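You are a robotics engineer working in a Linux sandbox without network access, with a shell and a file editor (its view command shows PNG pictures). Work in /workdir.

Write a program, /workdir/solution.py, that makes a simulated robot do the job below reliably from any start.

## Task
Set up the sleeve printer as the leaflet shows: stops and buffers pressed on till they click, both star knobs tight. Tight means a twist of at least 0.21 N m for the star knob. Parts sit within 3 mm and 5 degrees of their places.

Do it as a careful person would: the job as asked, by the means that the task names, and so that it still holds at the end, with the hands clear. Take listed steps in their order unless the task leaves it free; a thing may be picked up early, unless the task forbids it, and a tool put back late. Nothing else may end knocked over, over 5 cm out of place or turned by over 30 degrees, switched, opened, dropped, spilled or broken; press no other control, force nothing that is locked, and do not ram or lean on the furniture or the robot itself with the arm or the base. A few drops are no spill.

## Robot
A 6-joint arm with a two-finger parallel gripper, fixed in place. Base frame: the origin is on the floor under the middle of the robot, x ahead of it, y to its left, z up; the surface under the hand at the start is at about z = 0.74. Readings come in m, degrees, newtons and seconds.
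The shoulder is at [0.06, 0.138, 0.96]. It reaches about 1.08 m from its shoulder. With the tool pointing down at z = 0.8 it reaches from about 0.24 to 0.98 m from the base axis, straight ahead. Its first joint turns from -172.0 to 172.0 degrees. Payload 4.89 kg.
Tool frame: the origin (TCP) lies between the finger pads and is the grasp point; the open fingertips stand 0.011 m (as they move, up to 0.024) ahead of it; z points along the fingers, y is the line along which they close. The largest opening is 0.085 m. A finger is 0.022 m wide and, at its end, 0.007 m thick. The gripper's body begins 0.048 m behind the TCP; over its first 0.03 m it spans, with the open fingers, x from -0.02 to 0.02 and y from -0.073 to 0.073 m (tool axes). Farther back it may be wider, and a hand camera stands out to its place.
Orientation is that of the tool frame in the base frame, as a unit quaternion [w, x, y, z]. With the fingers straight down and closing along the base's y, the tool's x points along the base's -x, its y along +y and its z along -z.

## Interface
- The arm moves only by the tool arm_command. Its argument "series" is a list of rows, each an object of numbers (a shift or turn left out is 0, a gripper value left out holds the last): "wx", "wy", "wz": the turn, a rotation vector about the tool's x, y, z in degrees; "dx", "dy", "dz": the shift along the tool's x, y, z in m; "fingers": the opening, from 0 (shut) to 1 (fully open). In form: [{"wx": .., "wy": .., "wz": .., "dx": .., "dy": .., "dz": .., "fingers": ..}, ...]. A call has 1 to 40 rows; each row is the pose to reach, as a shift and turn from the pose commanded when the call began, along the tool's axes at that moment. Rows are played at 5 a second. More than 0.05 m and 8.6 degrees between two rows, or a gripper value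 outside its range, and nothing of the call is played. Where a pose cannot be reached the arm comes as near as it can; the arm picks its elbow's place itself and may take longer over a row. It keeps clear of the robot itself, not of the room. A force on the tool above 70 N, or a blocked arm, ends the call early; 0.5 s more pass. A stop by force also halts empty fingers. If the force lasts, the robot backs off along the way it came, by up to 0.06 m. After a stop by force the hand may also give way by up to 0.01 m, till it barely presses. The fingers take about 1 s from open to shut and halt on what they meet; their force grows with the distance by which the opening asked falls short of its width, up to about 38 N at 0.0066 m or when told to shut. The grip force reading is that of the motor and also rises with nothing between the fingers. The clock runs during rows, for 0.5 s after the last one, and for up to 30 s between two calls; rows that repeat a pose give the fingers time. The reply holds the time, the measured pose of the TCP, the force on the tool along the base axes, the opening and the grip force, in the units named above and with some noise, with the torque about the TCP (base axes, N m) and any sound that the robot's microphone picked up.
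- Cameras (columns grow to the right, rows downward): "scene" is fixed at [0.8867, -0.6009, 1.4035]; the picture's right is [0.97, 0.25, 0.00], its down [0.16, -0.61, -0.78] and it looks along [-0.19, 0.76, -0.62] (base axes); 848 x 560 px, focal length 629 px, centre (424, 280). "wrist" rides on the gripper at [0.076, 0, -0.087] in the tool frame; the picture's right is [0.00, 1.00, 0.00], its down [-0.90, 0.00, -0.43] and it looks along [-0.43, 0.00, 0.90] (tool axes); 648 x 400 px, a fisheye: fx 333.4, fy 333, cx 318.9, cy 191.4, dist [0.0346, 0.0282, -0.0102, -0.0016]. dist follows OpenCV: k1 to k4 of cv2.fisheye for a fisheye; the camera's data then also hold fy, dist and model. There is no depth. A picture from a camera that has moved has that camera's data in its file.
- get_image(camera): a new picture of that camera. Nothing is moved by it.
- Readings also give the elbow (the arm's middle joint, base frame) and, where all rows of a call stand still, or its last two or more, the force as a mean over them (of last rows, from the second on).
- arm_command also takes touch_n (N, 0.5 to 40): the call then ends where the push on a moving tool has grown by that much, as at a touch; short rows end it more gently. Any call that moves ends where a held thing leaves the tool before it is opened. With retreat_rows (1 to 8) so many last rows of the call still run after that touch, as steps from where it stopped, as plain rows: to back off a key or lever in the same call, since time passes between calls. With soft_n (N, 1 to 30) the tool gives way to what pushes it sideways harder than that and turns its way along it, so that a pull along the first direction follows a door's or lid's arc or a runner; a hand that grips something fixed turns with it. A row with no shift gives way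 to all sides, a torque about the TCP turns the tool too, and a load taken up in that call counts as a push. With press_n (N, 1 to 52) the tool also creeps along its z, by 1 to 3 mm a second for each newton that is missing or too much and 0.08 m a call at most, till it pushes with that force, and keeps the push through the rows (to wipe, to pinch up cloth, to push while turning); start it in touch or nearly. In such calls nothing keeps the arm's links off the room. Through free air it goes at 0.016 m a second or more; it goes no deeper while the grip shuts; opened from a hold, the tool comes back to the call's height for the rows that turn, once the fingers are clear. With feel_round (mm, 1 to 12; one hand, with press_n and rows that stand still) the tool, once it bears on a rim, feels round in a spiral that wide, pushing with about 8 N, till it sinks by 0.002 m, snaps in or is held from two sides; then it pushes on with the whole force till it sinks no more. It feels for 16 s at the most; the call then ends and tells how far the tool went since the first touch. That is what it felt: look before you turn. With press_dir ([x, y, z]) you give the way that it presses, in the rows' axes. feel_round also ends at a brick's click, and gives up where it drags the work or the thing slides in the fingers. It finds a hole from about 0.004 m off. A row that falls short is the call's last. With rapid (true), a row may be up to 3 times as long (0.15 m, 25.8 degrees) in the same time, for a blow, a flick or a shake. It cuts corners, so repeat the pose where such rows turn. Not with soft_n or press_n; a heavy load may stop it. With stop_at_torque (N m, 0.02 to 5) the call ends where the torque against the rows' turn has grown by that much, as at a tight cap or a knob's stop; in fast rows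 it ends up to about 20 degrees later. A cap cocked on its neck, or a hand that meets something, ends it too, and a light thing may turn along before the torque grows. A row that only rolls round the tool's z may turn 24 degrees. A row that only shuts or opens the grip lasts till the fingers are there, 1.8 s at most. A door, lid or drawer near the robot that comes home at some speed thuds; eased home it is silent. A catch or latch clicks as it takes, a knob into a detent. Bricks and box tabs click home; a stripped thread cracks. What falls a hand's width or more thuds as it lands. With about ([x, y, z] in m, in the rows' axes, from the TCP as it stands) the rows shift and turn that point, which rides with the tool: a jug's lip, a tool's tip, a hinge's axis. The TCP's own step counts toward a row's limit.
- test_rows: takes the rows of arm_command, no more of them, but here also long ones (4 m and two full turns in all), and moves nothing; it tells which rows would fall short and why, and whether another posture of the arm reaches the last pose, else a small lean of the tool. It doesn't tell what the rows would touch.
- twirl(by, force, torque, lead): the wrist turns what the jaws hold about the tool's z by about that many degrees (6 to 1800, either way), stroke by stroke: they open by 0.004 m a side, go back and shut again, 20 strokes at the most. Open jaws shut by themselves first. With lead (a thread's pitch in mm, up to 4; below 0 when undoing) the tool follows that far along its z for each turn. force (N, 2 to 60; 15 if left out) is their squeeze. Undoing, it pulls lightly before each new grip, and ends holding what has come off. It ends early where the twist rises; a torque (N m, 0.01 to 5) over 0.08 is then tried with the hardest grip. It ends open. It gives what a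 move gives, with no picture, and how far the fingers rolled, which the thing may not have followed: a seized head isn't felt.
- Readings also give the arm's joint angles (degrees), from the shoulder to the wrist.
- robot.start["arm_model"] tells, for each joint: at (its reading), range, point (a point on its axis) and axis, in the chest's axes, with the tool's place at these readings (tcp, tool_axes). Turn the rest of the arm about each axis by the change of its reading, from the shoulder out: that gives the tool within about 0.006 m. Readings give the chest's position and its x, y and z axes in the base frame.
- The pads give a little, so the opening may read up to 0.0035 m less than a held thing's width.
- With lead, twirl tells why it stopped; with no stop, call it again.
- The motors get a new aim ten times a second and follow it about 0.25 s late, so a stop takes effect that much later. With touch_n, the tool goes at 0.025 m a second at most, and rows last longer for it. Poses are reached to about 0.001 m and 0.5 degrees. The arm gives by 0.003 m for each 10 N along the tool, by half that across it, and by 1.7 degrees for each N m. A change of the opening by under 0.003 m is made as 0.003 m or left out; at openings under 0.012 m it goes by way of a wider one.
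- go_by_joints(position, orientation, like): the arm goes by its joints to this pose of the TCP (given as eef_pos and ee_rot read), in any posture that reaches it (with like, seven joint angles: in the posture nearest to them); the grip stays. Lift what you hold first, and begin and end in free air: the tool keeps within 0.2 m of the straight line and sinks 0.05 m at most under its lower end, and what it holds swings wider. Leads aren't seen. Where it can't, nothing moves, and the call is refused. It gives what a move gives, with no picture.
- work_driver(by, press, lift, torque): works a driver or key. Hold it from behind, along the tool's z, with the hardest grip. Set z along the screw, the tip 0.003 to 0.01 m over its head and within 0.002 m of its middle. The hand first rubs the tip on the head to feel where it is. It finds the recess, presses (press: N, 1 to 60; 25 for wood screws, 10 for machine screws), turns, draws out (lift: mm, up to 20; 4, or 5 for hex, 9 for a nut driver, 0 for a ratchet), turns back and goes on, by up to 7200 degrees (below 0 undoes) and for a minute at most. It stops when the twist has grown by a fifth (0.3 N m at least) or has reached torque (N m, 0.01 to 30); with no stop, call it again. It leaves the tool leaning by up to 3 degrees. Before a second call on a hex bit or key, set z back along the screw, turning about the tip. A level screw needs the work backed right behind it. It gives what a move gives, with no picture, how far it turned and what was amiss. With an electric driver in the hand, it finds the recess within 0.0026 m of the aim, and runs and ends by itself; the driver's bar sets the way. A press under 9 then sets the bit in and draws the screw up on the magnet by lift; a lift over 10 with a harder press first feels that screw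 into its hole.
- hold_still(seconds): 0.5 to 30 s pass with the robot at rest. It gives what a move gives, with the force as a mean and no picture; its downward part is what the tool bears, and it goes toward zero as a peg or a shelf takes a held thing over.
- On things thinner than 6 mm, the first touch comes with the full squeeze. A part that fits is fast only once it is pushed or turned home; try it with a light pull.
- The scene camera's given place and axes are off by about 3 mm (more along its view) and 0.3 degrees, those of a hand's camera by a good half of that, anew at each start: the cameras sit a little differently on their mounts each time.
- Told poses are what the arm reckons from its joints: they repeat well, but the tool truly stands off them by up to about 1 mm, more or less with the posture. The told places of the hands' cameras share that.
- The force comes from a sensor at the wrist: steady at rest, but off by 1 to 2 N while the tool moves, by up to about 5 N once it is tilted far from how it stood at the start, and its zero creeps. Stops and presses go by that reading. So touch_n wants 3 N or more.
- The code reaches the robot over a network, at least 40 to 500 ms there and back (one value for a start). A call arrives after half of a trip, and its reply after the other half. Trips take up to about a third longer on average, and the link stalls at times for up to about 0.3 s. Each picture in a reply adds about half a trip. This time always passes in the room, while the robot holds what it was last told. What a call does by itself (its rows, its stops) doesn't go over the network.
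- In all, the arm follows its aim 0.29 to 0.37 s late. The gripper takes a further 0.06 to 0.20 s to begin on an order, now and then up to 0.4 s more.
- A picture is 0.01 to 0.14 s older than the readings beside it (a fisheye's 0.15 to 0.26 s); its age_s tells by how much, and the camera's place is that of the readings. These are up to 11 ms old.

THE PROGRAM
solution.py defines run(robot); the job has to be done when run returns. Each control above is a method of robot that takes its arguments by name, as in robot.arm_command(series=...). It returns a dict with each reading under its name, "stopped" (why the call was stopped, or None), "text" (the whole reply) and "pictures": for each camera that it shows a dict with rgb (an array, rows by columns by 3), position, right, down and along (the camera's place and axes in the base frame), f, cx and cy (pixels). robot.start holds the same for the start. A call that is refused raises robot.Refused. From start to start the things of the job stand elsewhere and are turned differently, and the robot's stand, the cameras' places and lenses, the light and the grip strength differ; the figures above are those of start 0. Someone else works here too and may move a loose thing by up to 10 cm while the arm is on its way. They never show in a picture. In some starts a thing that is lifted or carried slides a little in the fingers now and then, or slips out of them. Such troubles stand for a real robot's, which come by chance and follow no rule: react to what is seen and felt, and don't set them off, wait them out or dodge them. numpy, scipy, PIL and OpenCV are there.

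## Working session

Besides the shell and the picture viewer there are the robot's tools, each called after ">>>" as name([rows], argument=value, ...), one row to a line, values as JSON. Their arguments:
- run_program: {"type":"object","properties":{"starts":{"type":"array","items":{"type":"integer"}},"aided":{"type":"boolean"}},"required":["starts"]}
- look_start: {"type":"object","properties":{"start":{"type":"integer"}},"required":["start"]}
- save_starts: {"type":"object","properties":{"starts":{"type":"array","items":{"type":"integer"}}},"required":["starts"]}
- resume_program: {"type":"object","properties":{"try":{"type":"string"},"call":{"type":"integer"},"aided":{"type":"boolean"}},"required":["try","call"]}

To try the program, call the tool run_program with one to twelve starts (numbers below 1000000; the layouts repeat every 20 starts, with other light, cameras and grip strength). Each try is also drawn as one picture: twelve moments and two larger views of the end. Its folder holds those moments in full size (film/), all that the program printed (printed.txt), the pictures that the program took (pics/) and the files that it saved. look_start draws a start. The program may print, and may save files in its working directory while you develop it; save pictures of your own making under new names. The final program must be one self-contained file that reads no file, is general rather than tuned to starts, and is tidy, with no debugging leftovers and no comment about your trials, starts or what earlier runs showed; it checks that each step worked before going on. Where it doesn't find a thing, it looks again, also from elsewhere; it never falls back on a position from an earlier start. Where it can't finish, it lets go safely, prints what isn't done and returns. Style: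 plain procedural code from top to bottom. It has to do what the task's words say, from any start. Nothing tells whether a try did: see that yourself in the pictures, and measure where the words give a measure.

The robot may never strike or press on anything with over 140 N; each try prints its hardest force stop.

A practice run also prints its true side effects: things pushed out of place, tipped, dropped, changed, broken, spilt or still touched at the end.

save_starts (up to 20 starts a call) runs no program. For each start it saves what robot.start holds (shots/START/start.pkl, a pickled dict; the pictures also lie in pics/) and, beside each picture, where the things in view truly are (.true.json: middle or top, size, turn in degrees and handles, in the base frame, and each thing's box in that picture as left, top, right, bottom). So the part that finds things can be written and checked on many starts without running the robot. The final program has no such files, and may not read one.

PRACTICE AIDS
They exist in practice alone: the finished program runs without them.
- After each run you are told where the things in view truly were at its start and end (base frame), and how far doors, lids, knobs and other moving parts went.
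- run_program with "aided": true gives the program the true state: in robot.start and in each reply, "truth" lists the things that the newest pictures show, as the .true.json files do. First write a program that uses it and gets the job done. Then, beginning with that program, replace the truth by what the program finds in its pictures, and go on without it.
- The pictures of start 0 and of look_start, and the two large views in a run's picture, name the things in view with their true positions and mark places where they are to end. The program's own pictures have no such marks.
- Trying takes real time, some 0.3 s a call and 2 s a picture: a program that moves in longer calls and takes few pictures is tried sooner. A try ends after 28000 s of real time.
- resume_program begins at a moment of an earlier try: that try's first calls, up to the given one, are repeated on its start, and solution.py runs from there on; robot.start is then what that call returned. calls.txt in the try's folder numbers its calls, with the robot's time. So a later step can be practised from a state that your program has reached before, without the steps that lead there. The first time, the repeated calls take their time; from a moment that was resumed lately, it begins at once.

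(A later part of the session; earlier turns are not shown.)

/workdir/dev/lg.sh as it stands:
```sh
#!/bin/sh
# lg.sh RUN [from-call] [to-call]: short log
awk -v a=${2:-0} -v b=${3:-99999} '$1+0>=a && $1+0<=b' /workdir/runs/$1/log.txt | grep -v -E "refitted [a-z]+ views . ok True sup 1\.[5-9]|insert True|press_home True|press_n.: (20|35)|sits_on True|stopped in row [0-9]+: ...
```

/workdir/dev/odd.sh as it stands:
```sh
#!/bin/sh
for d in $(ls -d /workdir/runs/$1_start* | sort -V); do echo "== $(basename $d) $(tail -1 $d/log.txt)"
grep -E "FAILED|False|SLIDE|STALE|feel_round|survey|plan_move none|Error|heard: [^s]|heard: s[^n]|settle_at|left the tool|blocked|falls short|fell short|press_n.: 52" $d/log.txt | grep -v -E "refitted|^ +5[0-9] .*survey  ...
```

```bash
cd /workdir && cat src/90_job.py dev/trace.py dev/replay.py
```

```text
# ---------------------------------------------------------------- the job

# The leaflet's steps: each part's kind and its seat in the base's frame.
STEPS = ([("bed", (0, 38, DECK))] + [("stop", (*pin, DECK)) for pin in STOP_PINS]
         + [("buffer", (*pin, DECK)) for pin in BUFFER_PINS] + [("screen", (0, 38, HINGE_TOP))]
         + [("plate", (*stud, HINGE_TOP + 22)) for stud in STUDS]
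         + [("knob", (*stud, HINGE_TOP + 31)) for stud in STUDS]
         + [("pack", (*CRADLE, DECK)), ("squeegee", (*SLOT, DECK + 2.2))])


def sits_on(part, seat, rest=0.0):
    """Whether a part is on its seat, at most so far above it."""
    model = SHAPES[part["kind"]]
    x, y, z = placed(inv(seat), middle_of(part)) - UP * model["size"][2] / 2
    turn = min(angle_between(frame[:3, 0], part["pose"][:3, 0]) for frame in alike_poses(seat, part["kind"]))
    tilt = tilt_of(part["pose"])
    square = turn < 2.5 and tilt < 3.5 if model["alike"] >= 180 else tilt < 8
    return square and np.hypot(x, y) < 2.4 and -2.5 < z < rest + 2


def is_listed(part):
    return any(norm(middle_of(other) - middle_of(part)) < 12 for other in things_of(part["kind"]))


def look_on_seat(kind, seat):
    """Lists a part that has got away if it has fallen onto its seat or next to it."""
    part = {"kind": kind, "pose": moved(seat, UP * ENTRIES[kind][1])}
    found = not is_listed(part) and measure(part, 1.2 if kind == "plate" else 1.35)
    if found and not is_listed(part):
        state["things"].append(part)


def locate(kind, seat):
    """The loose part of this kind that is nearest to the seat, freshly measured."""
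    for again in range(7):
        if again:
            survey()
        if missing(kind) or state["misses"]:
            look_on_seat(kind, seat)
        loose = [part for part in things_of(kind) if "seat" not in part]
        part = min(loose, key=lambda part: norm(middle_of(part) - seat[:3, 3]), default=None)
        if part and measure(part) and (not state["stale"] or sits_on(part, seat, ENTRIES[kind][1])):
            return part
    raise Unfinished(f"no loose {kind} was found")


def turned_plate(seat):
    """The plate under a knob's seat if it has been knocked askew since it was put on, else None."""
    plate = min(things_of("plate"), key=lambda plate: norm(middle_of(plate) - seat[:3, 3]))
    return plate if measure(plate) and not sits_on(plate, moved(seat, -UP * 9)) else None


def install(kind, place):
    """Carries out one step and checks it."""
    state["clicks"], state["misses"], tight = 0, [], False
    for _ in range(20):
        seat = state["base"]["pose"] @ pose(place)
        part = locate(kind, seat)
        if not sits_on(part, seat, ENTRIES[kind][1]):
            state["clicks"], tight = 0, False
            plate = kind == "knob" and turned_plate(seat)
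            if plate:
                install("plate", plate.pop("seat"))
            else:
                move(part, seat)
        elif kind == "knob" and not (tight and sits_on(part, seat)):
            tight = tighten(part, seat)
        elif kind not in PLUGS or state["clicks"] or press_home(part, seat):
            part["seat"] = place
            return
    raise Unfinished(f"the {kind} would not go on")


def begin(robot):
    state.clear()
    state.update(robot=robot, things=[], load=None, homes={}, clicks=0, surveys=-1, stale=False, table=TABLE,
                 chance=np.random.default_rng(0))
    note(robot.start)
    state["mount"] = inv(state["tool"]) @ told_camera(robot.start["pictures"]["wrist"])
    state["grey"] = None


def run(robot):
    begin(robot)
    steps = list(STEPS)
    try:
        survey(find_base())
        while steps:
            install(*steps[0])
            steps.pop(0)
        print("The printer is set up.")
    except (Unfinished, robot.Refused) as trouble:
        print(f"Stopped because {trouble}. Not done:", ", ".join(kind for kind, _ in steps))
        if state["load"]:
            put_aside(state["load"], state["load"]["pose"])
    rise()
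    if in_reach(moved(state["tool"], UP * 80)):
        shift_by(UP * 80)



# ---- dev trace (not in the final program)
import pickle, time, traceback
np.set_printoptions(suppress=True, precision=1, linewidth=200)
NAMES = {'printer base':'base','printing bed':'bed','orange screen':'screen','clamp plate':'plate','small squeegee':'squeegee','blank sleeve pack':'pack','register stop':'stop','rubber buffer':'buffer','star knob':'knob','press parts board':'board'}
DEV=dict(n=0,t=0,truth=[],meta=[],label='',depth=0,log=open('log.txt','w'),reply=None)
def pp(T): return f"{T[:3,3].round(1)}{turn_of(T).round(1)}"
def log(*a): print(f"{DEV['n']:4d} {DEV['t']:5.0f}",' '*DEV['depth']+' '.join(map(str,a)),file=DEV['log'],flush=True)
def snap(t): return {k:v for k,v in t.items() if k in('kind','pose','in hand','first in hand','seat','first seen')}
class Proxy:
    def __init__(s,r): s.r=r; s.start=r.start; s.Refused=r.Refused
    def __getattr__(s,name):
        def call(**k):
            r=getattr(s.r,name)(**k); DEV['n']+=1; DEV['t']=r.get('t',DEV['t'])
            if name=='get_image':
                DEV['truth']=r.get('truth',[]); raw=r['pictures'][k['camera']]
                DEV['meta'].append(dict(n=DEV['n'],camera=k['camera'],label=DEV['label'],tool=state['tool'],opening=state['opening'],mount=state['mount'],grey=state['grey'],table=state['table'],lens={a:b for a,b in raw.items() if a!='rgb'},things=[snap(t) for t in state['things']],load=state['load'] and snap(state['load']),truth=DEV['truth']))
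            else:
                DEV['reply']=r
                extra=[l for l in r['text'].split('\n') if not l.startswith(('t:','eef_pos','joint','elbow','chest','ee_rot','wrist_torque','width','grip_force','force','mean force','truth'))]
                if r['stopped'] or 'heard' in r['text'] or name!='arm_command' or 'press_n' in k:
                    log('  >',name,{a:b for a,b in k.items() if a not in('series','press_dir')},'z',r['eef_pos'][2],'F',r['force'],'T',r['wrist_torque'],'w',r['width'],' | '.join(e for e in extra if not e.startswith('stops so'))[:260])
            return r
        return call
def vs_truth(part,frame=None):
    p=dict(part,pose=part['pose'] if frame is None else frame); m=middle_of(p)
    c=[t for t in DEV['truth'] if NAMES.get(t['name'])==part['kind']]
    if not c: return ''
    t=min(c,key=lambda t:norm(np.array(t['centre'])*1000-m)); a=SHAPES[part['kind']]['alike']
    dy=(np.degrees(np.arctan2(p['pose'][1,0],p['pose'][0,0]))-t['yaw']+a/2)%a-a/2
    return f"err {m-np.array(t['centre'])*1000}"+(f" yaw {dy:.1f}" if a>15 else '')+f" tilt {tilt_of(p['pose']):.1f}/{t['tilt']}"
def wrap(name,after,label=False):
    f=globals()[name]
    def g(*a,**k):
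        old=DEV['label']; n0=DEV['n']; t0=time.process_time()
        if label: DEV['label']=name+' '+(a[0]['kind'] if a and isinstance(a[0],dict) else '')
        DEV['depth']+=1
        try: r=f(*a,**k)
        finally: DEV['depth']-=1; DEV['label']=old
        s=after(r,DEV['n']-n0,*a,**k)
        if s: log(name,s,f"({time.process_time()-t0:.0f}s)" if time.process_time()-t0>6 else '')
        return r
    globals()[name]=g
def in_base(T): return pp(inv(state['base']['pose'])@T)
def _plan(r,n,part,targets):
    if not r: return 'none'
    G=r['hold']; lean=lambda F:angle_between((F@G)[:3,2],-UP)
    return f"tip {placed(G,UP*finger_reach(r['width']))} w {r['width']} open {r['opening']} lean {lean(r['source']):.0f}/{lean(r['target']):.0f} roll {roll_of(r['source']@G):.0f}/{roll_of(r['target']@G):.0f} to {placed(inv(state['base']['pose']),r['target'][:3,3])}"
wrap('calibrate',lambda r,n,b,p:f"{r:.2f} {len(p)} mount {pp(state['mount'])} base {pp(b['pose'])}")
wrap('survey',lambda r,n,*a:f"missing {[k for k in NUMBERS if missing(k)]}",True)
wrap('find_base',lambda r,n:'',True)
wrap('refitted',lambda r,n,p,v,afresh=None:(afresh is not None or not r['credible']) and f"{'' if afresh is not None else '  other '}{p['kind']} views {len(v)} ok {r['credible']} sup {support(r):.2f} share {r['share']:.2f} n {r['count']} col {r['colour']:.2f} moved {norm(middle_of(r)-middle_of(p)):.1f}")
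wrap('measure',lambda r,n,p,least=0:f"{p['kind']} {r} {middle_of(p)} tilt {tilt_of(p['pose']):.1f} {vs_truth(p)}"+(' STALE' if state['stale'] else ''),True)
wrap('plan_move',_plan)
wrap('travel',lambda r,n,g,o=None:not r and f"FAILED goal {pp(g)} at {pp(state['tool'])}")
wrap('settle_at',lambda r,n,*a,**k:(not r or n>8) and f"{r} after {n}")
wrap('reach_for',lambda r,n,p,t,o:not r and f"FAILED {pp(inv(t)@state['tool'])} {vs_truth(p)}",True)
wrap('pick',lambda r,n,p,pl:f"{r} w {state['opening']:.1f} F {DEV['reply']['force']} "+(f"off {pp(p['in hand']@pl['hold'])} first {p['first seen'][0]:.2f}" if state['load'] else ''),True)
wrap('follow_slide',lambda r,n,p:'',True)
_fs=follow_slide
def follow_slide(p):
    a=p['in hand']; _fs(p); r=True; d=p['in hand']@inv(a); sh=(p['in hand']-a)[:3,3]
    log('slide' if norm(sh)<1.5 and norm(turn_of(d))<.5 and r else 'SLIDE',p['kind'],r,sh,f"{turn_of(d)[1]:.1f}",vs_truth(p,state['tool']@p['in hand'])); return r
wrap('let_go',lambda r,n,p,f:'')
_let=let_go
def let_go(part,frame):
    log('let_go at',pp(inv(frame)@state['tool']@part['in hand']),'F',DEV['reply']['force']); return _let(part,frame)
wrap('insert',lambda r,n,p,s:str(r)+('' if r else ' '+pp(inv(s)@state['tool']@p['in hand'])))
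wrap('put_down',lambda r,n,p,s:'done')
wrap('press_home',lambda r,n,p,s:str(r))
wrap('tighten',lambda r,n,p,s:str(r),True)
wrap('sits_on',lambda r,n,p,s,rest=0:norm(p['pose'][:3,3]-s[:3,3])<15 and f"{r} {pp(inv(s)@p['pose'])}")
wrap('install',lambda r,n,k,p:f"======== {k} done")
_run=run
def run(robot):
    t0=time.time()
    try: _run(Proxy(robot))
    except Exception: log(traceback.format_exc()); print('CRASH',traceback.format_exc()[-300:])
    finally:
        log('end; real',round(time.time()-t0),'cpu',round(time.process_time())); pickle.dump(DEV['meta'],open('meta.pkl','wb'))
exec(open('/workdir/dev/env.py').read())
def load_run(name):
    d=glob.glob(f'/workdir/runs/{name}')[0]; M=pickle.load(open(d+'/meta.pkl','rb')); files=sorted(f for f in glob.glob(d+'/pics/*.png') if not f.split('/')[-1].startswith('000'))
    files.sort(key=lambda f:int(f.split('/')[-1].split('_')[0]))
    assert len(files)==len(M),(len(files),len(M))
    for m,f in zip(M,files): m['file']=f
    return M
def pic(m):
    state['tool']=m['tool']; state['opening']=m['opening']
    return picture_from(dict(m['lens'],rgb=cv2.imread(m['file'])[:,:,::-1]),m['camera'])
def enter(m):
    state.update(things=[dict(t) for t in m['things']],mount=m['mount'].copy(),table=m['table'],grey=m['grey'],chance=np.random.default_rng(0),load=None,homes={},stale=False,misses=[])
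    if things_of('base'): state['base']=things_of('base')[0]
def true_things(m): return from_truth(m['truth'])
```

```bash
cd /workdir && ls runs | tail -30; W=190 dev/lg.sh 038_start457 0 200 | head -90
```

```text
025_start163
025_start167
025_start172
025_start173
025_start174
025_start178
029_start160
029_start309
029_start312
029_start315
029_start317
029_start318
029_start319
029_start329
029_start333
029_start336
029_start348
029_start354
038_start319
038_start416
038_start451
038_start454
038_start457
038_start480
038_start492
038_start495
038_start517
038_start528
038_start537
038_start542
 45 93 calibrate 2.75 8 mount [ 78.5 0.5 -86.4][-20.3 -20. 88.7] base [463.6 145.2 739. ][ 0.2 0.1 -45.2] 
 45 93 calibrate 0.28 17 mount [ 77.4 0.8 -87.3][-20. -19.9 88.6] base [463.6 145.1 739.5][ 0.2 -0.1 -45.1] 
 54 136 survey missing [] (32s)
 63 168 measure bed True [293.3 306.8 754.3] tilt 0.5 
 63 168 plan_move tip [-48. 0. 3.] w 56 open 68 lean 0/0 roll -11/55 to [ 0. 38. 27.4] 
 71 191 pick True w 56.0 F [0.2, -0.2, -2.9] off [-0.2 0. 0.2][ 0. -0. 0.] first 0.75 
 83 214 slide bed True [ 0. -0. -0.1] 0.0 
 85 235 > arm_command {'press_n': 9, 'feel_round': 3} z 0.7875 F [3.2, 5.5, 2.3] T [-0.06, 0.18, 0.46] w 0.0563 the tool went since the first touch: [-0.0026, -0.0003, -0.0018]
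 85 235 let_go at [-1.2 -2.8 -1.7][-0.7 -1.1 -0.3] F [3.2, 5.5, 2.3]
 96 260 measure bed True [489.2 170.7 775.4] tilt 0.4 
 96 260 install ======== bed done 
 109 285 measure stop True [ 553.7 -122.6 754.7] tilt 0.0 
 109 285 plan_move tip [-3.5 0. 4.5] w 18 open 30 lean 0/0 roll 0/67 to [-141.5 38. 27.4] 
 115 304 reach_for FAILED [ -0.5 -0.1 -39.5][ 0.2 -0.2 -0. ] 
 115 304 pick False w 29.7 F [-0.3, -0.2, 0.4] 
 125 329 refitted stop views 3 ok False sup 0.86 share 0.45 n 116 col 0.27 moved 7.0 
 125 329 measure stop False [390.4 272. 778.1] tilt 0.2 
 138 356 refitted stop views 3 ok False sup 0.35 share 0.44 n 104 col 0.00 moved 21.9 
 138 356 measure stop False [ 553.7 -122.6 754.7] tilt 0.0 
 172 444 survey missing [] (36s)
 180 474 refitted stop views 3 ok True sup 0.91 share 0.51 n 123 col 0.22 moved 4.6 
 180 474 measure stop False [390.4 272. 778.1] tilt 0.2 
 193 501 measure stop True [ 680.6 -101.8 754.3] tilt 0.0 
 193 501 plan_move tip [-3.5 0. 4.5] w 18 open 30 lean 0/0 roll 7/67 to [-141.5 38. 27.4] 
```

```bash
cd /workdir && W=150 dev/odd.sh 038 | grep -v -A1000 "038_start457" | head -5; W=150 dev/odd.sh 038 | awk '/^== /{p=($2!="038_start457")} p' | head -150
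```

```text
== 038_start319  693  1930 end; real 1809 cpu 191
 65 205 survey missing [] (145s)
== 038_start416  687  1991 end; real 1611 cpu 77
 584 1582 settle_at True after 13 
== 038_start451  937  2726 end; real 2161 cpu 113
== 038_start319  693  1930 end; real 1809 cpu 191
 65 205 survey missing [] (145s)
== 038_start416  687  1991 end; real 1611 cpu 77
 584 1582 settle_at True after 13 
== 038_start451  937  2726 end; real 2161 cpu 113
 86 230 settle_at True after 12 
 87 230 SLIDE bed True [ 1. -0. 5.3] 5.3 
 100 253 settle_at True after 12 
 337 882 plan_move none (8s)
 364 963 measure buffer False [534.1 250.8 778.5] tilt 0.0 
 482 1270 FEEL z 0.7955 F [-0.5, 0.9, 0.8] w 0.0176 went: [-0.001, -0.0004, 0.0001] :it sank and bears again, or is held from two sides; the commanded
 647 1677 plan_move none 
 674 1753 measure knob False [647.3 314.3 837.1] tilt 0.0 
 887 2605 settle_at True after 14 
== 038_start454  726  2011 end; real 1707 cpu 93
 206 497 reach_for FAILED [ 0.2 -0.2 -39.7][ 0.1 0.2 -0.2] 
 206 497 pick False w 29.7 F [0.6, 0.2, 1.1] 
 216 520 measure stop False [723.6 165.2 777.4] tilt 0.3 
 229 546 measure stop False [971.3 -12.9 755. ] tilt 0.0 
 262 609 survey missing [] (13s)
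 270 633 measure stop False [723.6 165.2 777.4] tilt 0.3 
== 038_start480  747  2210 end; real 1765 cpu 85
 413 1081 settle_at True after 10 
 414 1081 SLIDE screen True [0.5 0. 4.6] 3.3 
 451 1169 {} z 0.7945 F [-0.5, 0.3, -0.5] w 0.0 stopped in row 5: the held thing left the tool; the commanded pose is now the measured one
 451 1169 pick False w 0.0 F [-0.5, 0.3, -0.5] off [-0. 0. 0.3][-0. -0.2 0. ] first 0.77 
 463 1198 measure plate False [612.3 351.2 813. ] tilt 0.1 
== 038_start492  672  2163 end; real 1718 cpu 78
 264 751 FEEL z 0.7959 F [-0.2, 0.2, 0.5] w 0.0177 went: [-0.0011, -0.0003, 0.0002] :it sank and bears again, or is held from two sides; the commanded
== 038_start495  666  2041 end; real 1744 cpu 85
== 038_start517 1374  3614 end; real 2701 cpu 187
 87 218 settle_at True after 10 
 136 328 settle_at True after 10 
 278 676 plan_move none (15s)
 304 753 measure buffer False [357.6 216. 778.6] tilt 0.2 
 480 1187 settle_at True after 10 
 481 1187 SLIDE screen True [0.9 0. 5. ] 4.7 
 570 1383 SLIDE plate True [0. 0. 3.3] -0.0 
 682 1798 {} z 0.8823 F [0.6, 0.2, -0.6] w 0.0 stopped in row 10: the held thing left the tool; the commanded pose is now the measured one
 682 1798 travel FAILED goal [597.5 152.1 877.3][-23.4 178.3 0.1] at [676.2 30.2 882.3][-64.2 167.9 -0.4] 
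 682 1798 insert False [ 44.6 -138.1 31.1][-0.3 0. 26.9] 
 692 1822 measure knob False [597.9 152.2 837.6] tilt 0.2 STALE 
 705 1849 measure knob False [ 676.2 -104.8 757.7] tilt 0.0 STALE 
 739 1922 survey missing [] (12s)
 747 1947 measure knob False [597.9 152.2 837.6] tilt 0.2 
 769 1994 plan_move none (9s)
 779 2031 {} z 0.8318 F [1.2, 1.0, -0.3] w 0.0 stopped in row 11: the held thing left the tool; the commanded pose is now the measured one
 779 2031 travel FAILED goal [ 660.2 -130.2 793.8][ 76.3 132.1 -20.6] at [ 660.2 -130.1 831.8][ 76. 132.2 -20.1] 
 791 2059 measure knob False [597.9 152.2 837.6] tilt 0.2 
 799 2079 measure knob False [ 661.8 -132.9 762.7] tilt 90.0 
 834 2154 survey missing [] 
 842 2173 measure knob False [597.9 152.2 837.6] tilt 0.2 
 932 2543 {} z 0.8421 F [0.0, 0.7, -0.2] w 0.0409 stopped in row 16: the held thing left the tool; the commanded pose is now the measured one
 932 2543 travel FAILED goal [359.6 115.6 811.3][ 68.9 166.2 0.2] at [605.4 -66.7 842.1][ -9.5 179.4 -1.4] 
 932 2543 insert False [302.9 45.4 49.6][-0.9 -0.6 51.1] 
 946 2578 measure pack False [360. 115.3 777. ] tilt 0.2 STALE 
 954 2598 measure pack False [ 756.7 -179.7 756. ] tilt 0.8 STALE 
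 987 2668 survey missing [] (6s)
 995 2688 measure pack False [360. 115.3 777. ] tilt 0.2 
1016 2740 SLIDE pack True [-0.4 -0. 5. ] -2.9 
1049 2817 travel FAILED goal [481.9 -7. 873.4][ 68.9 166.2 0.2] at [482.5 -7.7 895.9][ 68.2 166.5 0.5] 
1049 2817 insert False [ 0.9 0.3 53.5][0.2 0. 0.5] 
1051 2823 travel FAILED goal [757. 20.5 852.7][ -70.7 -165.5 -0.3] at [757.1 19.9 856.9][ 70.9 165.3 0. ] 
1062 2847 measure squeegee False [481.5 -6.5 808.2] tilt 0.2 
1070 2866 measure squeegee False [756.6 21. 819.7] tilt 0.2 
1105 2941 survey missing [] 
1113 2959 measure squeegee False [481.5 -6.5 808.2] tilt 0.2 
1121 2977 plan_move none 
1121 2977 plan_move none 
1121 2977 plan_move none 
1121 2977 plan_move none 
1135 3026 measure squeegee False [481.5 -6.5 808.2] tilt 0.2 
1143 3045 measure squeegee False [ 790.7 -121.8 754.5] tilt 90.9 
1176 3109 survey missing [] 
1184 3128 measure squeegee False [481.5 -6.5 808.2] tilt 0.2 
1192 3146 plan_move none 
1192 3146 plan_move none 
1192 3146 plan_move none 
1217 3214 measure squeegee False [481.5 -6.5 808.2] tilt 0.2 
1225 3233 plan_move none 
1225 3233 plan_move none 
1239 3278 {} z 0.8655 F [0.5, 0.1, -0.1] w 0.058 stopped in row 13: the held thing left the tool; the commanded pose is now the measured one
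1239 3278 travel FAILED goal [ 631.1 -148.5 831.6][ 35.1 131. -14.6] at [ 653.9 -150.7 865.5][ 51.2 150.9 8.6] 
1250 3306 measure squeegee False [481.5 -6.5 808.2] tilt 0.2 
1258 3324 measure squeegee False [ 640.4 -153.9 790.7] tilt 90.0 
1293 3398 survey missing [] 
1301 3416 measure squeegee False [481.5 -6.5 808.2] tilt 0.2 
1309 3435 plan_move none 
1309 3435 plan_move none 
1338 3518 measure squeegee False [481.5 -6.5 808.2] tilt 0.2 
== 038_start528  897  2707 end; real 2126 cpu 112
 215 602 FEEL z 0.7953 F [-0.4, 1.0, 0.4] w 0.0179 went: [-0.0004, -0.0011, 0.0002] :it sank and bears again, or is held from two sides; the commanded
 270 746 FEEL z 0.7966 F [0.0, 0.2, 1.5] w 0.0175 went: [0.0001, -0.0011, 0.0001] :it sank and bears again, or is held from two sides; the commanded p
 321 879 insert False [-0.5 0.4 6.3][-0.2 0. -0.2] 
 339 927 measure buffer False [392.7 251.9 779.1] tilt 0.1 STALE 
 365 998 measure buffer True [ 661.8 -107.2 755.5] tilt 89.6 STALE 
 401 1087 survey missing [] (13s)
 409 1115 measure buffer False [392.7 251.9 779.1] tilt 0.1 
 465 1279 measure buffer False [392.7 251.9 779.1] tilt 0.1 
 499 1368 FEEL z 0.7962 F [-1.0, -0.3, 1.1] w 0.0175 went: [0.0007, -0.0009, 0.0] :it sank and bears again, or is held from two sides; the commanded p
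 602 1641 settle_at True after 14 
== 038_start537  764  2129 end; real 1738 cpu 99
 256 631 plan_move none (14s)
 280 702 measure buffer False [357.3 216. 778.8] tilt 0.1 
== 038_start542  690  1983 end; real 1680 cpu 90
 79 216 SLIDE bed True [ 0.2 -0. 1.6] 1.0 
```

```bash
cd /workdir && ls runs/038_start457 runs/038_start457/film; sed -n 60,100p runs/038_start457/calls.txt | cut -c1-220; cat dev/env.py; cat runs/038_start457/*.txt | grep -i -E "truly|base" | head -10 | cut -c1-300
```

```text
runs/038_start457:
calls.txt
film
film.png
log.txt
meta.pkl
pics
printed.txt
solution.py

runs/038_start457/film:
00_0s.png
01_71s.png
02_208s.png
03_352s.png
04_717s.png
05_1102s.png
06_1512s.png
07_2065s.png
08_2830s.png
09_3317s.png
10_3877s.png
11_4420s.png
60 161.2 s get_image
61 165.7 s arm_command
62 168.4 s arm_command
63 168.5 s get_image
64 173.9 s arm_command
65 178.5 s arm_command
66 182.6 s arm_command
67 182.6 s get_image
68 186.6 s arm_command
69 188.8 s arm_command
70 188.9 s get_image
71 191.3 s arm_command
72 192.8 s arm_command
73 197.2 s arm_command
74 199.3 s arm_command
75 203.1 s arm_command
76 204.7 s arm_command
77 206.2 s arm_command
78 207.7 s arm_command
79 209.3 s arm_command
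80 210.8 s arm_command
81 212.4 s arm_command
82 213.9 s arm_command
83 214.0 s get_image
84 216.6 s arm_command
85 234.7 s arm_command
86 236.9 s arm_command
87 239.1 s arm_command
88 241.2 s arm_command
89 245.3 s arm_command
90 245.4 s get_image
91 249.8 s arm_command
92 252.6 s arm_command
93 252.6 s get_image
94 257.1 s arm_command
95 259.8 s arm_command
96 260.0 s get_image
97 263.7 s arm_command
98 265.3 s arm_command
99 265.4 s get_image
100 266.8 s arm_command
import glob,pickle,sys,time
exec(''.join(open(f).read() for f in sorted(glob.glob('/workdir/src/*.py')))+open('/workdir/dev/aid.py').read())
SETS={int(f.split('start')[1].split('/')[0]):f for f in sorted(glob.glob('/workdir/runs/00[89]_start*/survey.pkl'))}
def full(p):
    state['tool']=p['tool']; state['opening']=p['opening']; return picture_from(p['lens'])
def load(s):
    D=pickle.load(open(SETS[s],'rb')); state.clear(); state.update(things=[],mount=D['mount'].copy(),table=740.,chance=np.random.default_rng(0))
    state['scene camera']=D['scenecam']
    for k in('A','cal','SB','PB'): D[k]=[full(p) for p in D[k]]
    state['tool']=pose([0,0,2000.]); D['S']=picture_from(D['scene'],'scene')
    state['grey']=grey_in(D['A'])
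    return D
def draw(p,things,scale=2,edges=None):
    im=cv2.resize(p['lens']['rgb'].astype(np.uint8)[:,:,::-1],None,fx=scale,fy=scale,interpolation=cv2.INTER_CUBIC)
    for t in things:
        E=SHAPES[t['kind']]['edges'] if edges is None else edges
        pts,_,shown,_=outline_in(p,E,t['pose'])
        if shown.any():
            shown[shown]=~hidden(p,pts[shown],[t])
            for u in pixels(p,pts[shown]): cv2.circle(im,tuple(((u+.5)*scale-.5).round().astype(int).tolist()),1,(0,0,255),-1)
    return im
def crop(im,p,c,r,scale):
    u=((pixels(p,np.array([c]))[0]+.5)*scale).astype(int)
    return np.pad(im,((2000,2000),(2000,2000),(0,0)))[u[1]+2000-r:u[1]+2000+r,u[0]+2000-r:u[0]+2000+r].copy()
def mosaic(name,ims,cols):
    h=max(i.shape[0] for i in ims); w=max(i.shape[1] for i in ims)
    ims=[np.pad(i,((0,h-i.shape[0]),(0,w-i.shape[1]),(0,0))) for i in ims]
    while len(ims)%cols: ims.append(ims[0]*0)
    cv2.imwrite(name,np.vstack([np.hstack(ims[i:i+cols]) for i in range(0,len(ims),cols)]))
  45    93  calibrate 2.75 8 mount [ 78.5   0.5 -86.4][-20.3 -20.   88.7] base [463.6 145.2 739. ][  0.2   0.1 -45.2] 
  45    93  calibrate 0.28 17 mount [ 77.4   0.8 -87.3][-20.  -19.9  88.6] base [463.6 145.1 739.5][  0.2  -0.1 -45.1] 
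```

```bash
cd /workdir && W=190 dev/lg.sh 038_start457 193 700 | head -120
```

```text
 193 501 measure stop True [ 680.6 -101.8 754.3] tilt 0.0 
 193 501 plan_move tip [-3.5 0. 4.5] w 18 open 30 lean 0/0 roll 7/67 to [-141.5 38. 27.4] 
 202 528 pick True w 17.5 F [0.4, 0.1, 0.4] off [-0.3 -0. 0.3][-0. 0.1 -0. ] first 0.53 
 207 539 slide stop True [ 0. -0. 0.] -0.0 
 209 547 > arm_command {'press_n': 9, 'feel_round': 3} z 0.7953 F [1.2, 0.1, 0.2] T [0.07, 0.07, 0.03] w 0.0175 the tool went since the first touch: [-0.002, -0.0008, -0.011] | heard: snap |
 209 547 let_go at [-0.3 -2.2 -1. ][ 0.1 -0.6 -0.2] F [1.2, 0.1, 0.2]
 220 571 measure stop True [388.8 270.9 776. ] tilt 0.0 
 220 571 install ======== stop done (52s)
 233 597 measure stop True [ 600.7 -156.9 754.4] tilt 0.0 
 233 597 plan_move tip [-7. 0. 3.] w 18 open 30 lean 0/0 roll -3/-36 to [-70. -0.5 27.4] 
 242 623 pick True w 17.5 F [0.5, -0.2, 0.3] off [-0. -0. 0.1][-0. -0.1 -0. ] first 0.73 
 249 635 slide stop True [-0. 0. -0.] -0.0 
 251 644 > arm_command {'press_n': 9, 'feel_round': 3} z 0.7937 F [0.9, -0.3, 0.6] T [0.11, 0.06, 0.04] w 0.0175 the tool went since the first touch: [-0.0016, -0.0014, -0.018] | heard: snap
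 251 644 let_go at [-1.9 0.2 -0.8][0.2 0.1 0.2] F [0.9, -0.3, 0.6]
 262 668 measure stop True [412.1 193.2 776.1] tilt 0.0 
 262 668 install ======== stop done (6s)
 275 694 measure stop True [ 660.6 -190.1 754.6] tilt 0.0 
 275 694 plan_move tip [-7. 0. 3.] w 18 open 30 lean 0/0 roll -3/-51 to [70. -0.5 27.4] 
 284 720 pick True w 17.5 F [0.2, -0.2, 0.0] off [-0.2 -0. 0.8][-0. -0.1 0. ] first 0.77 
 289 729 slide stop True [ 0. -0. 0.1] -0.0 
 291 736 > arm_command {'press_n': 9, 'feel_round': 3} z 0.7956 F [-0.6, 0.0, 1.1] T [0.01, -0.04, 0.0] w 0.0175 the tool went since the first touch: [-0.0005, -0.0003, -0.0091] | stopped in
 291 736 let_go at [-0.5 0.1 0.4][-0.3 -0.4 -0. ] F [-0.6, 0.0, 1.1]
 302 760 measure stop True [512. 95. 776.9] tilt 0.0 
 309 782 install ======== stop done 
 324 814 refitted buffer views 3 ok True sup 1.48 share 0.87 n 138 col 1.00 moved 0.5 
 329 828 measure buffer True [556.2 -56.7 748.2] tilt 88.0 
 329 828 plan_move none (13s)
 329 828 plan_move tip [-3.5 0. 10.5] w 18 open 30 lean 2/0 roll 9/-2 to [ 385.9 -113.9 15. ] 
 337 859 pick True w 16.4 F [0.4, 0.0, 0.5] off [-0.8 0. 0.2][0. 0.1 0. ] first 0.59 
 341 868 let_go at [ 0.1 -0.2 -0.4][-0.2 -0.2 0.2] F [0.0, -0.4, 1.2]
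 343 872 put_down done 
 353 897 refitted buffer views 3 ok False sup 0.83 share 0.47 n 131 col 0.44 moved 3.5 
 353 897 measure buffer False [357.9 216.2 778.4] tilt 0.2 
 366 924 measure buffer True [ 640.4 -156.6 755. ] tilt 0.0 
 366 924 plan_move tip [0. 0. 3.] w 18 open 30 lean 0/0 roll -2/-0 to [-125. -24.5 27.4] 
 375 947 pick True w 16.4 F [0.2, -0.6, -0.2] off [ 0.1 -0. -0.3][0. 0.1 0. ] first 0.75 
 381 957 slide buffer True [-0. -0. -0.1] -0.0 
 383 967 > arm_command {'press_n': 9, 'feel_round': 3} z 0.7941 F [0.5, -1.1, 3.6] T [0.08, 0.07, 0.01] w 0.0178 the tool went since the first touch: [-0.0023, -0.0013, -0.0101] | stopped in
 383 967 let_go at [-2.2 -0.8 0.2][-0.2 -0.2 -0.1] F [0.5, -1.1, 3.6]
 395 994 measure buffer True [355.8 214.8 777.8] tilt 0.0 
 395 994 sits_on False [-0.4 -2.5 0.9][-0.1 0.1 98.9] 
 395 994 plan_move tip [0. 0. 3.] w 18 open 30 lean 0/0 roll 6/-0 to [-125. -24.5 27.4] 
 404 1016 pick True w 17.5 F [-0.4, -0.9, 0.1] off [-0.3 0. 0.1][ 0. 0.1 -0. ] first 0.68 
 408 1020 slide buffer True [-0. 0. -0.2] -0.0 
 410 1030 > arm_command {'press_n': 9, 'feel_round': 3} z 0.795 F [0.5, -0.6, 2.9] T [0.07, 0.08, -0.01] w 0.0175 the tool went since the first touch: [-0.0018, -0.0016, -0.0099] | stopped i
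 410 1030 let_go at [-2.3 -0.8 0.8][ 0.1 -0.1 -0. ] F [0.5, -0.6, 2.9]
 422 1056 measure buffer True [355.9 215.1 777.9] tilt 0.0 
 430 1080 install ======== buffer done (21s)
 450 1126 measure buffer True [ 647.2 -203.8 753.8] tilt 87.4 
 450 1126 plan_move tip [0. 0. 8.5] w 18 open 30 lean 42/45 roll -1/-0 to [ 346.3 -116.3 6. ] 
 460 1151 pick True w 16.4 F [-0.8, 0.7, 1.0] off [-0. -0. 0.3][ 0. 0.1 -0. ] first 0.71 
 466 1170 let_go at [-0.2 -0.1 -0.1][-0.1 -0.3 0.2] F [0.5, -0.5, -0.6]
 468 1174 put_down done 
 484 1208 measure buffer True [ 626.5 -182.1 755.1] tilt 0.0 
 484 1208 plan_move tip [0. 0. 3.] w 18 open 30 lean 0/0 roll 4/3 to [125. -24.5 27.4] 
 493 1231 pick True w 16.4 F [0.1, -0.2, 0.9] off [-0.3 -0. 0.4][ 0. 0. -0.] first 0.67 
 499 1240 slide buffer True [ 0. -0. 0.1] -0.0 
 501 1247 > arm_command {'press_n': 9, 'feel_round': 3} z 0.7954 F [-0.1, -0.5, 1.6] T [0.04, 0.01, -0.01] w 0.0175 the tool went since the first touch: [-0.0001, -0.0005, -0.0089] | stopped
 501 1247 let_go at [ 0. -0.4 0.7][ 0.1 0.1 -0.1] F [-0.1, -0.5, 1.6]
 513 1274 measure buffer True [534.1 38.9 777.5] tilt 0.0 
 519 1293 install ======== buffer done (9s)
 529 1318 measure screen True [113.9 453.8 755.4] tilt 2.0 
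 529 1318 plan_move tip [-35. 62.5 5.5] w 25 open 37 lean 2/0 roll -103/58 to [ 0. 38. 47.] 
 538 1346 pick True w 24.8 F [-0.2, -0.8, -1.9] off [0.6 0. 0.1][ 0. -0.4 -0. ] first 0.84 
 549 1370 slide screen True [ 0. -0. -0.2] 0.0 
 551 1382 > arm_command {'press_n': 9, 'feel_round': 3} z 0.8153 F [-0.1, 0.1, -0.6] T [0.18, -0.15, 0.01] w 0.0248 the tool went since the first touch: [-0.0028, -0.0004, -0.0419] | stopped
 551 1382 let_go at [ 2. -1.7 3.2][-0.7 -5.4 0.9] F [-0.1, 0.1, -0.6]
 562 1407 refitted screen views 3 ok True sup 1.39 share 0.85 n 816 col 0.49 moved 1.7 
 562 1407 measure screen True [490. 170.2 797.4] tilt 0.2 
 562 1407 install ======== screen done 
 575 1432 measure plate True [618.3 -42.4 749.4] tilt 1.5 
 575 1432 plan_move tip [0. 0. 1.5] w 24 open 36 lean 1/0 roll 87/64 to [-90. 100.5 69. ] 
 583 1450 pick True w 24.1 F [-0.7, -0.4, 0.1] off [-0.4 0. -0.1][-0. 0.2 -0. ] first 0.89 
 593 1468 slide plate True [-0. 0. -0.1] 0.0 
 595 1475 > arm_command {'press_n': 9, 'feel_round': 3} z 0.8341 F [-0.4, -0.6, 1.7] T [0.06, -0.03, 0.01] w 0.0241 the tool went since the first touch: [-0.0013, -0.0004, -0.0238] | stopped
 595 1475 let_go at [-0.6 -1. -0.1][-0. 0.1 0. ] F [-0.4, -0.6, 1.7]
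 606 1498 refitted plate views 3 ok True sup 1.49 share 0.81 n 209 col 0.58 moved 0.8 
 606 1498 measure plate True [470.3 279.3 813.2] tilt 1.4 
 606 1498 install ======== plate done 
 619 1524 measure plate True [ 712.8 -139. 748.9] tilt 0.0 
 619 1524 plan_move tip [0. 0. 3.] w 24 open 36 lean 0/0 roll -12/47 to [ 90. 100.5 69. ] 
 628 1546 pick True w 24.1 F [0.0, -0.6, 0.5] off [ 0.2 -0. -0.2][-0. -0.1 -0. ] first 0.87 
 633 1555 slide plate True [ 0. 0. -0.1] -0.0 
 634 1561 let_go at [ 0.4 0.1 -0.3][-0. 0.4 0.1] F [-0.2, -0.9, 1.4]
 645 1584 refitted plate views 3 ok True sup 1.46 share 0.91 n 222 col 0.47 moved 0.5 
 645 1584 measure plate True [598.4 152.4 812.9] tilt 0.0 
 645 1584 install ======== plate done 
 658 1608 measure knob True [662.4 12.4 757.1] tilt 0.9 
 667 1628 measure plate True [470.4 279.4 812.8] tilt 1.6 
 667 1628 plan_move tip [0. 0. 9.] w 30.6 open 42.6 lean 1/0 roll 26/4 to [-90. 100.5 78. ] 
 675 1650 pick True w 28.3 F [0.4, 0.2, -0.2] off [-0.4 -0. 0. ][-0. 0. -0.] first 0.81 
 683 1664 slide knob True [-0. -0. -0.1] -0.0 
 685 1671 > arm_command {'press_n': 9, 'feel_round': 3} z 0.8575 F [0.7, -0.5, 1.1] T [0.05, 0.0, -0.01] w 0.0283 the tool went since the first touch: [-0.0029, -0.001, -0.0078] | stopped in
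 685 1671 let_go at [-3. -0. -0.4][-0.2 0.1 -0.2] F [0.7, -0.5, 1.1]
 696 1696 measure knob True [468.4 278.9 837.8] tilt 1.0 
 696 1696 sits_on False [-1.1 -2.2 7.9][-0. -0.9 59.7] 
```

```bash
cd /workdir && awk '$1>=82 && $1<=97' runs/038_start457/log.txt | cut -c1-330; echo; grep -h -B3 -A2 "feel_round" runs/0[23][0-9]_start*/log.txt | grep -A3 -E "slide (bed|screen|pack|squeegee)|SLIDE (bed|screen|pack|squeegee)" | grep -E "slide|SLIDE|feel_round|let_go|touch_n" | sed -E 's/ +/ /g' | cut -c1-230 | head -80
```

```text
  83   214   slide bed True [ 0.  -0.  -0.1] 0.0 
  84   217     > arm_command {'touch_n': 5} z 0.8002 F [0.0, -0.2, -3.2] T [0.14, 0.13, -0.01] w 0.056 stopped in row 9: the force on the tool changed by as much as was asked; the commanded pose now lies on the row's line, as far along as the tool got
  85   235     > arm_command {'press_n': 9, 'feel_round': 3} z 0.7875 F [3.2, 5.5, 2.3] T [-0.06, 0.18, 0.46] w 0.0563 the tool went since the first touch: [-0.0026, -0.0003, -0.0018]
  85   235   let_go at [-1.2 -2.8 -1.7][-0.7 -1.1 -0.3] F [3.2, 5.5, 2.3]
  87   239  insert True 
  96   260   refitted bed views 3 ok True sup 1.84 share 0.97 n 406 col 0.67 moved 1.8 
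  96   260  measure bed True [489.2 170.7 775.4] tilt 0.4  
  96   260  sits_on True [ 0.  -1.7 -0.7][0.2 0.1 0.3] 
  96   260 install ======== bed done 

1444 3863 slide squeegee True [-0.4 -0. 0.4] 0.0 err [ 1. 0.3 -1.5] yaw 0.3 tilt 0.3/3
1445 3866 > arm_command {'touch_n': 5} z 0.8586 F [0.0, 2.5, 0.1] T [-0.14, -0.22, 0.27] w 0.0166 stopped in row 10: the force on the tool changed by as much as was asked; the commanded pose now lies on the row's line, as far alon
1446 3875 > arm_command {'press_n': 9, 'feel_round': 3} z 0.848 F [-0.5, 3.6, 2.6] T [-0.11, -0.32, 0.39] w 0.0166 the tool went since the first touch: [0.0029, 0.0035, -0.01] | stopped in row 5: it sank and bears again, or is hel
 851 2163 slide screen True [0. 0. 0.] 0.0 err [-0.2 -0.4 2.7] yaw -0.5 tilt 0.2/6
 852 2166 > arm_command {'touch_n': 5} z 0.8641 F [-3.8, 2.8, -4.5] T [0.16, -0.18, 0.02] w 0.0248 stopped in row 9: the force on the tool changed by as much as was asked; the commanded pose now lies on the row's line, as far alon
 853 2190 > arm_command {'press_n': 9, 'feel_round': 3} z 0.8191 F [-7.7, -8.0, 2.9] T [0.06, 0.02, -0.34] w 0.0252 the tool went since the first touch: [0.0007, 0.0013, -0.0013]
 853 2190 let_go at [ 3.5 -0.1 -0.4][-1.5 0.1 1.1] F [-7.7, -8.0, 2.9]
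1403 4098 SLIDE squeegee True [ 1. -0. 3.7] 0.0 err [ 0.2 -0.6 -2.3] yaw 0.2 tilt 0.1/3
1404 4101 > arm_command {'touch_n': 5} z 0.8622 F [0.6, -0.3, 1.7] T [0.06, 0.11, -0.02] w 0.0168 stopped in row 9: the force on the tool changed by as much as was asked; the commanded pose now lies on the row's line, as far along
1405 4119 > arm_command {'press_n': 9, 'feel_round': 3} z 0.8567 F [-3.5, 4.1, 8.8] T [0.04, 0.02, -0.01] w 0.0171 the tool went since the first touch: [-0.0007, -0.0011, -0.0052]
 727 1981 slide squeegee True [ 0. -0. 1.5] -0.0 
 728 1985 > arm_command {'touch_n': 5} z 0.849 F [1.1, -0.3, 0.5] T [-0.01, 0.08, -0.02] w 0.0169 stopped in row 16: the force on the tool changed by as much as was asked; the commanded pose now lies on the row's line, as far alon
 729 1992 > arm_command {'press_n': 9, 'feel_round': 3} z 0.8488 F [0.3, 0.2, 0.3] T [0.0, 0.0, -0.03] w 0.0172 the tool went since the first touch: [-0.001, -0.0033, 0.0] | stopped in row 5: it sank and bears again, or is held fr
 729 1992 let_go at [ 1.9 -0.8 4.8][ 1.5 -0.3 0.3] F [0.3, 0.2, 0.3]
 667 2003 SLIDE squeegee True [ 0. -0. 1.7] -0.0 
 668 2008 > arm_command {'touch_n': 5} z 0.849 F [-0.6, 0.5, 0.0] T [-0.04, -0.05, 0.02] w 0.0169 stopped in row 15: the force on the tool changed by as much as was asked; the commanded pose now lies on the row's line, as far alon
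 669 2025 > arm_command {'press_n': 9, 'feel_round': 3} z 0.8481 F [-4.2, -4.9, 8.3] T [-0.01, 0.44, 0.32] w 0.0172 the tool went since the first touch: [0.0005, 0.0012, -0.0005]
 669 2025 let_go at [0.9 0.1 4.4][-1. -0.4 -1.4] F [-4.2, -4.9, 8.3]
 717 2189 slide pack True [0. 0. 0.] -0.0 
 718 2192 > arm_command {'touch_n': 5} z 0.7994 F [0.1, -0.2, 0.7] T [0.02, 0.02, 0.03] w 0.0441 stopped in row 9: the force on the tool changed by as much as was asked; the commanded pose now lies on the row's line, as far along 
 719 2206 > arm_command {'press_n': 9, 'feel_round': 3} z 0.7903 F [1.0, 1.9, 2.9] T [-0.01, 0.15, 0.12] w 0.0441 the tool went since the first touch: [-0.0011, -0.003, -0.0013] | stopped in row 5: it sank and bears again, or is h
 719 2206 let_go at [ 1.6 -2.1 -1.7][ 0.8 -0.4 -0.6] F [1.0, 1.9, 2.9]
 83 214 slide bed True [ 0. -0. -0.1] 0.0 
 84 217 > arm_command {'touch_n': 5} z 0.8002 F [0.0, -0.2, -3.2] T [0.14, 0.13, -0.01] w 0.056 stopped in row 9: the force on the tool changed by as much as was asked; the commanded pose now lies on the row's line, as far along a
 85 235 > arm_command {'press_n': 9, 'feel_round': 3} z 0.7875 F [3.2, 5.5, 2.3] T [-0.06, 0.18, 0.46] w 0.0563 the tool went since the first touch: [-0.0026, -0.0003, -0.0018]
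 85 235 let_go at [-1.2 -2.8 -1.7][-0.7 -1.1 -0.3] F [3.2, 5.5, 2.3]
 549 1370 slide screen True [ 0. -0. -0.2] 0.0 
 550 1373 > arm_command {'touch_n': 5} z 0.8601 F [-0.5, -0.1, -1.8] T [0.18, -0.11, 0.01] w 0.0248 stopped in row 9: the force on the tool changed by as much as was asked; the commanded pose now lies on the row's line, as far alo
 551 1382 > arm_command {'press_n': 9, 'feel_round': 3} z 0.8153 F [-0.1, 0.1, -0.6] T [0.18, -0.15, 0.01] w 0.0248 the tool went since the first touch: [-0.0028, -0.0004, -0.0419] | stopped in row 5: it sank and bears again, or i
 551 1382 let_go at [ 2. -1.7 3.2][-0.7 -5.4 0.9] F [-0.1, 0.1, -0.6]
```

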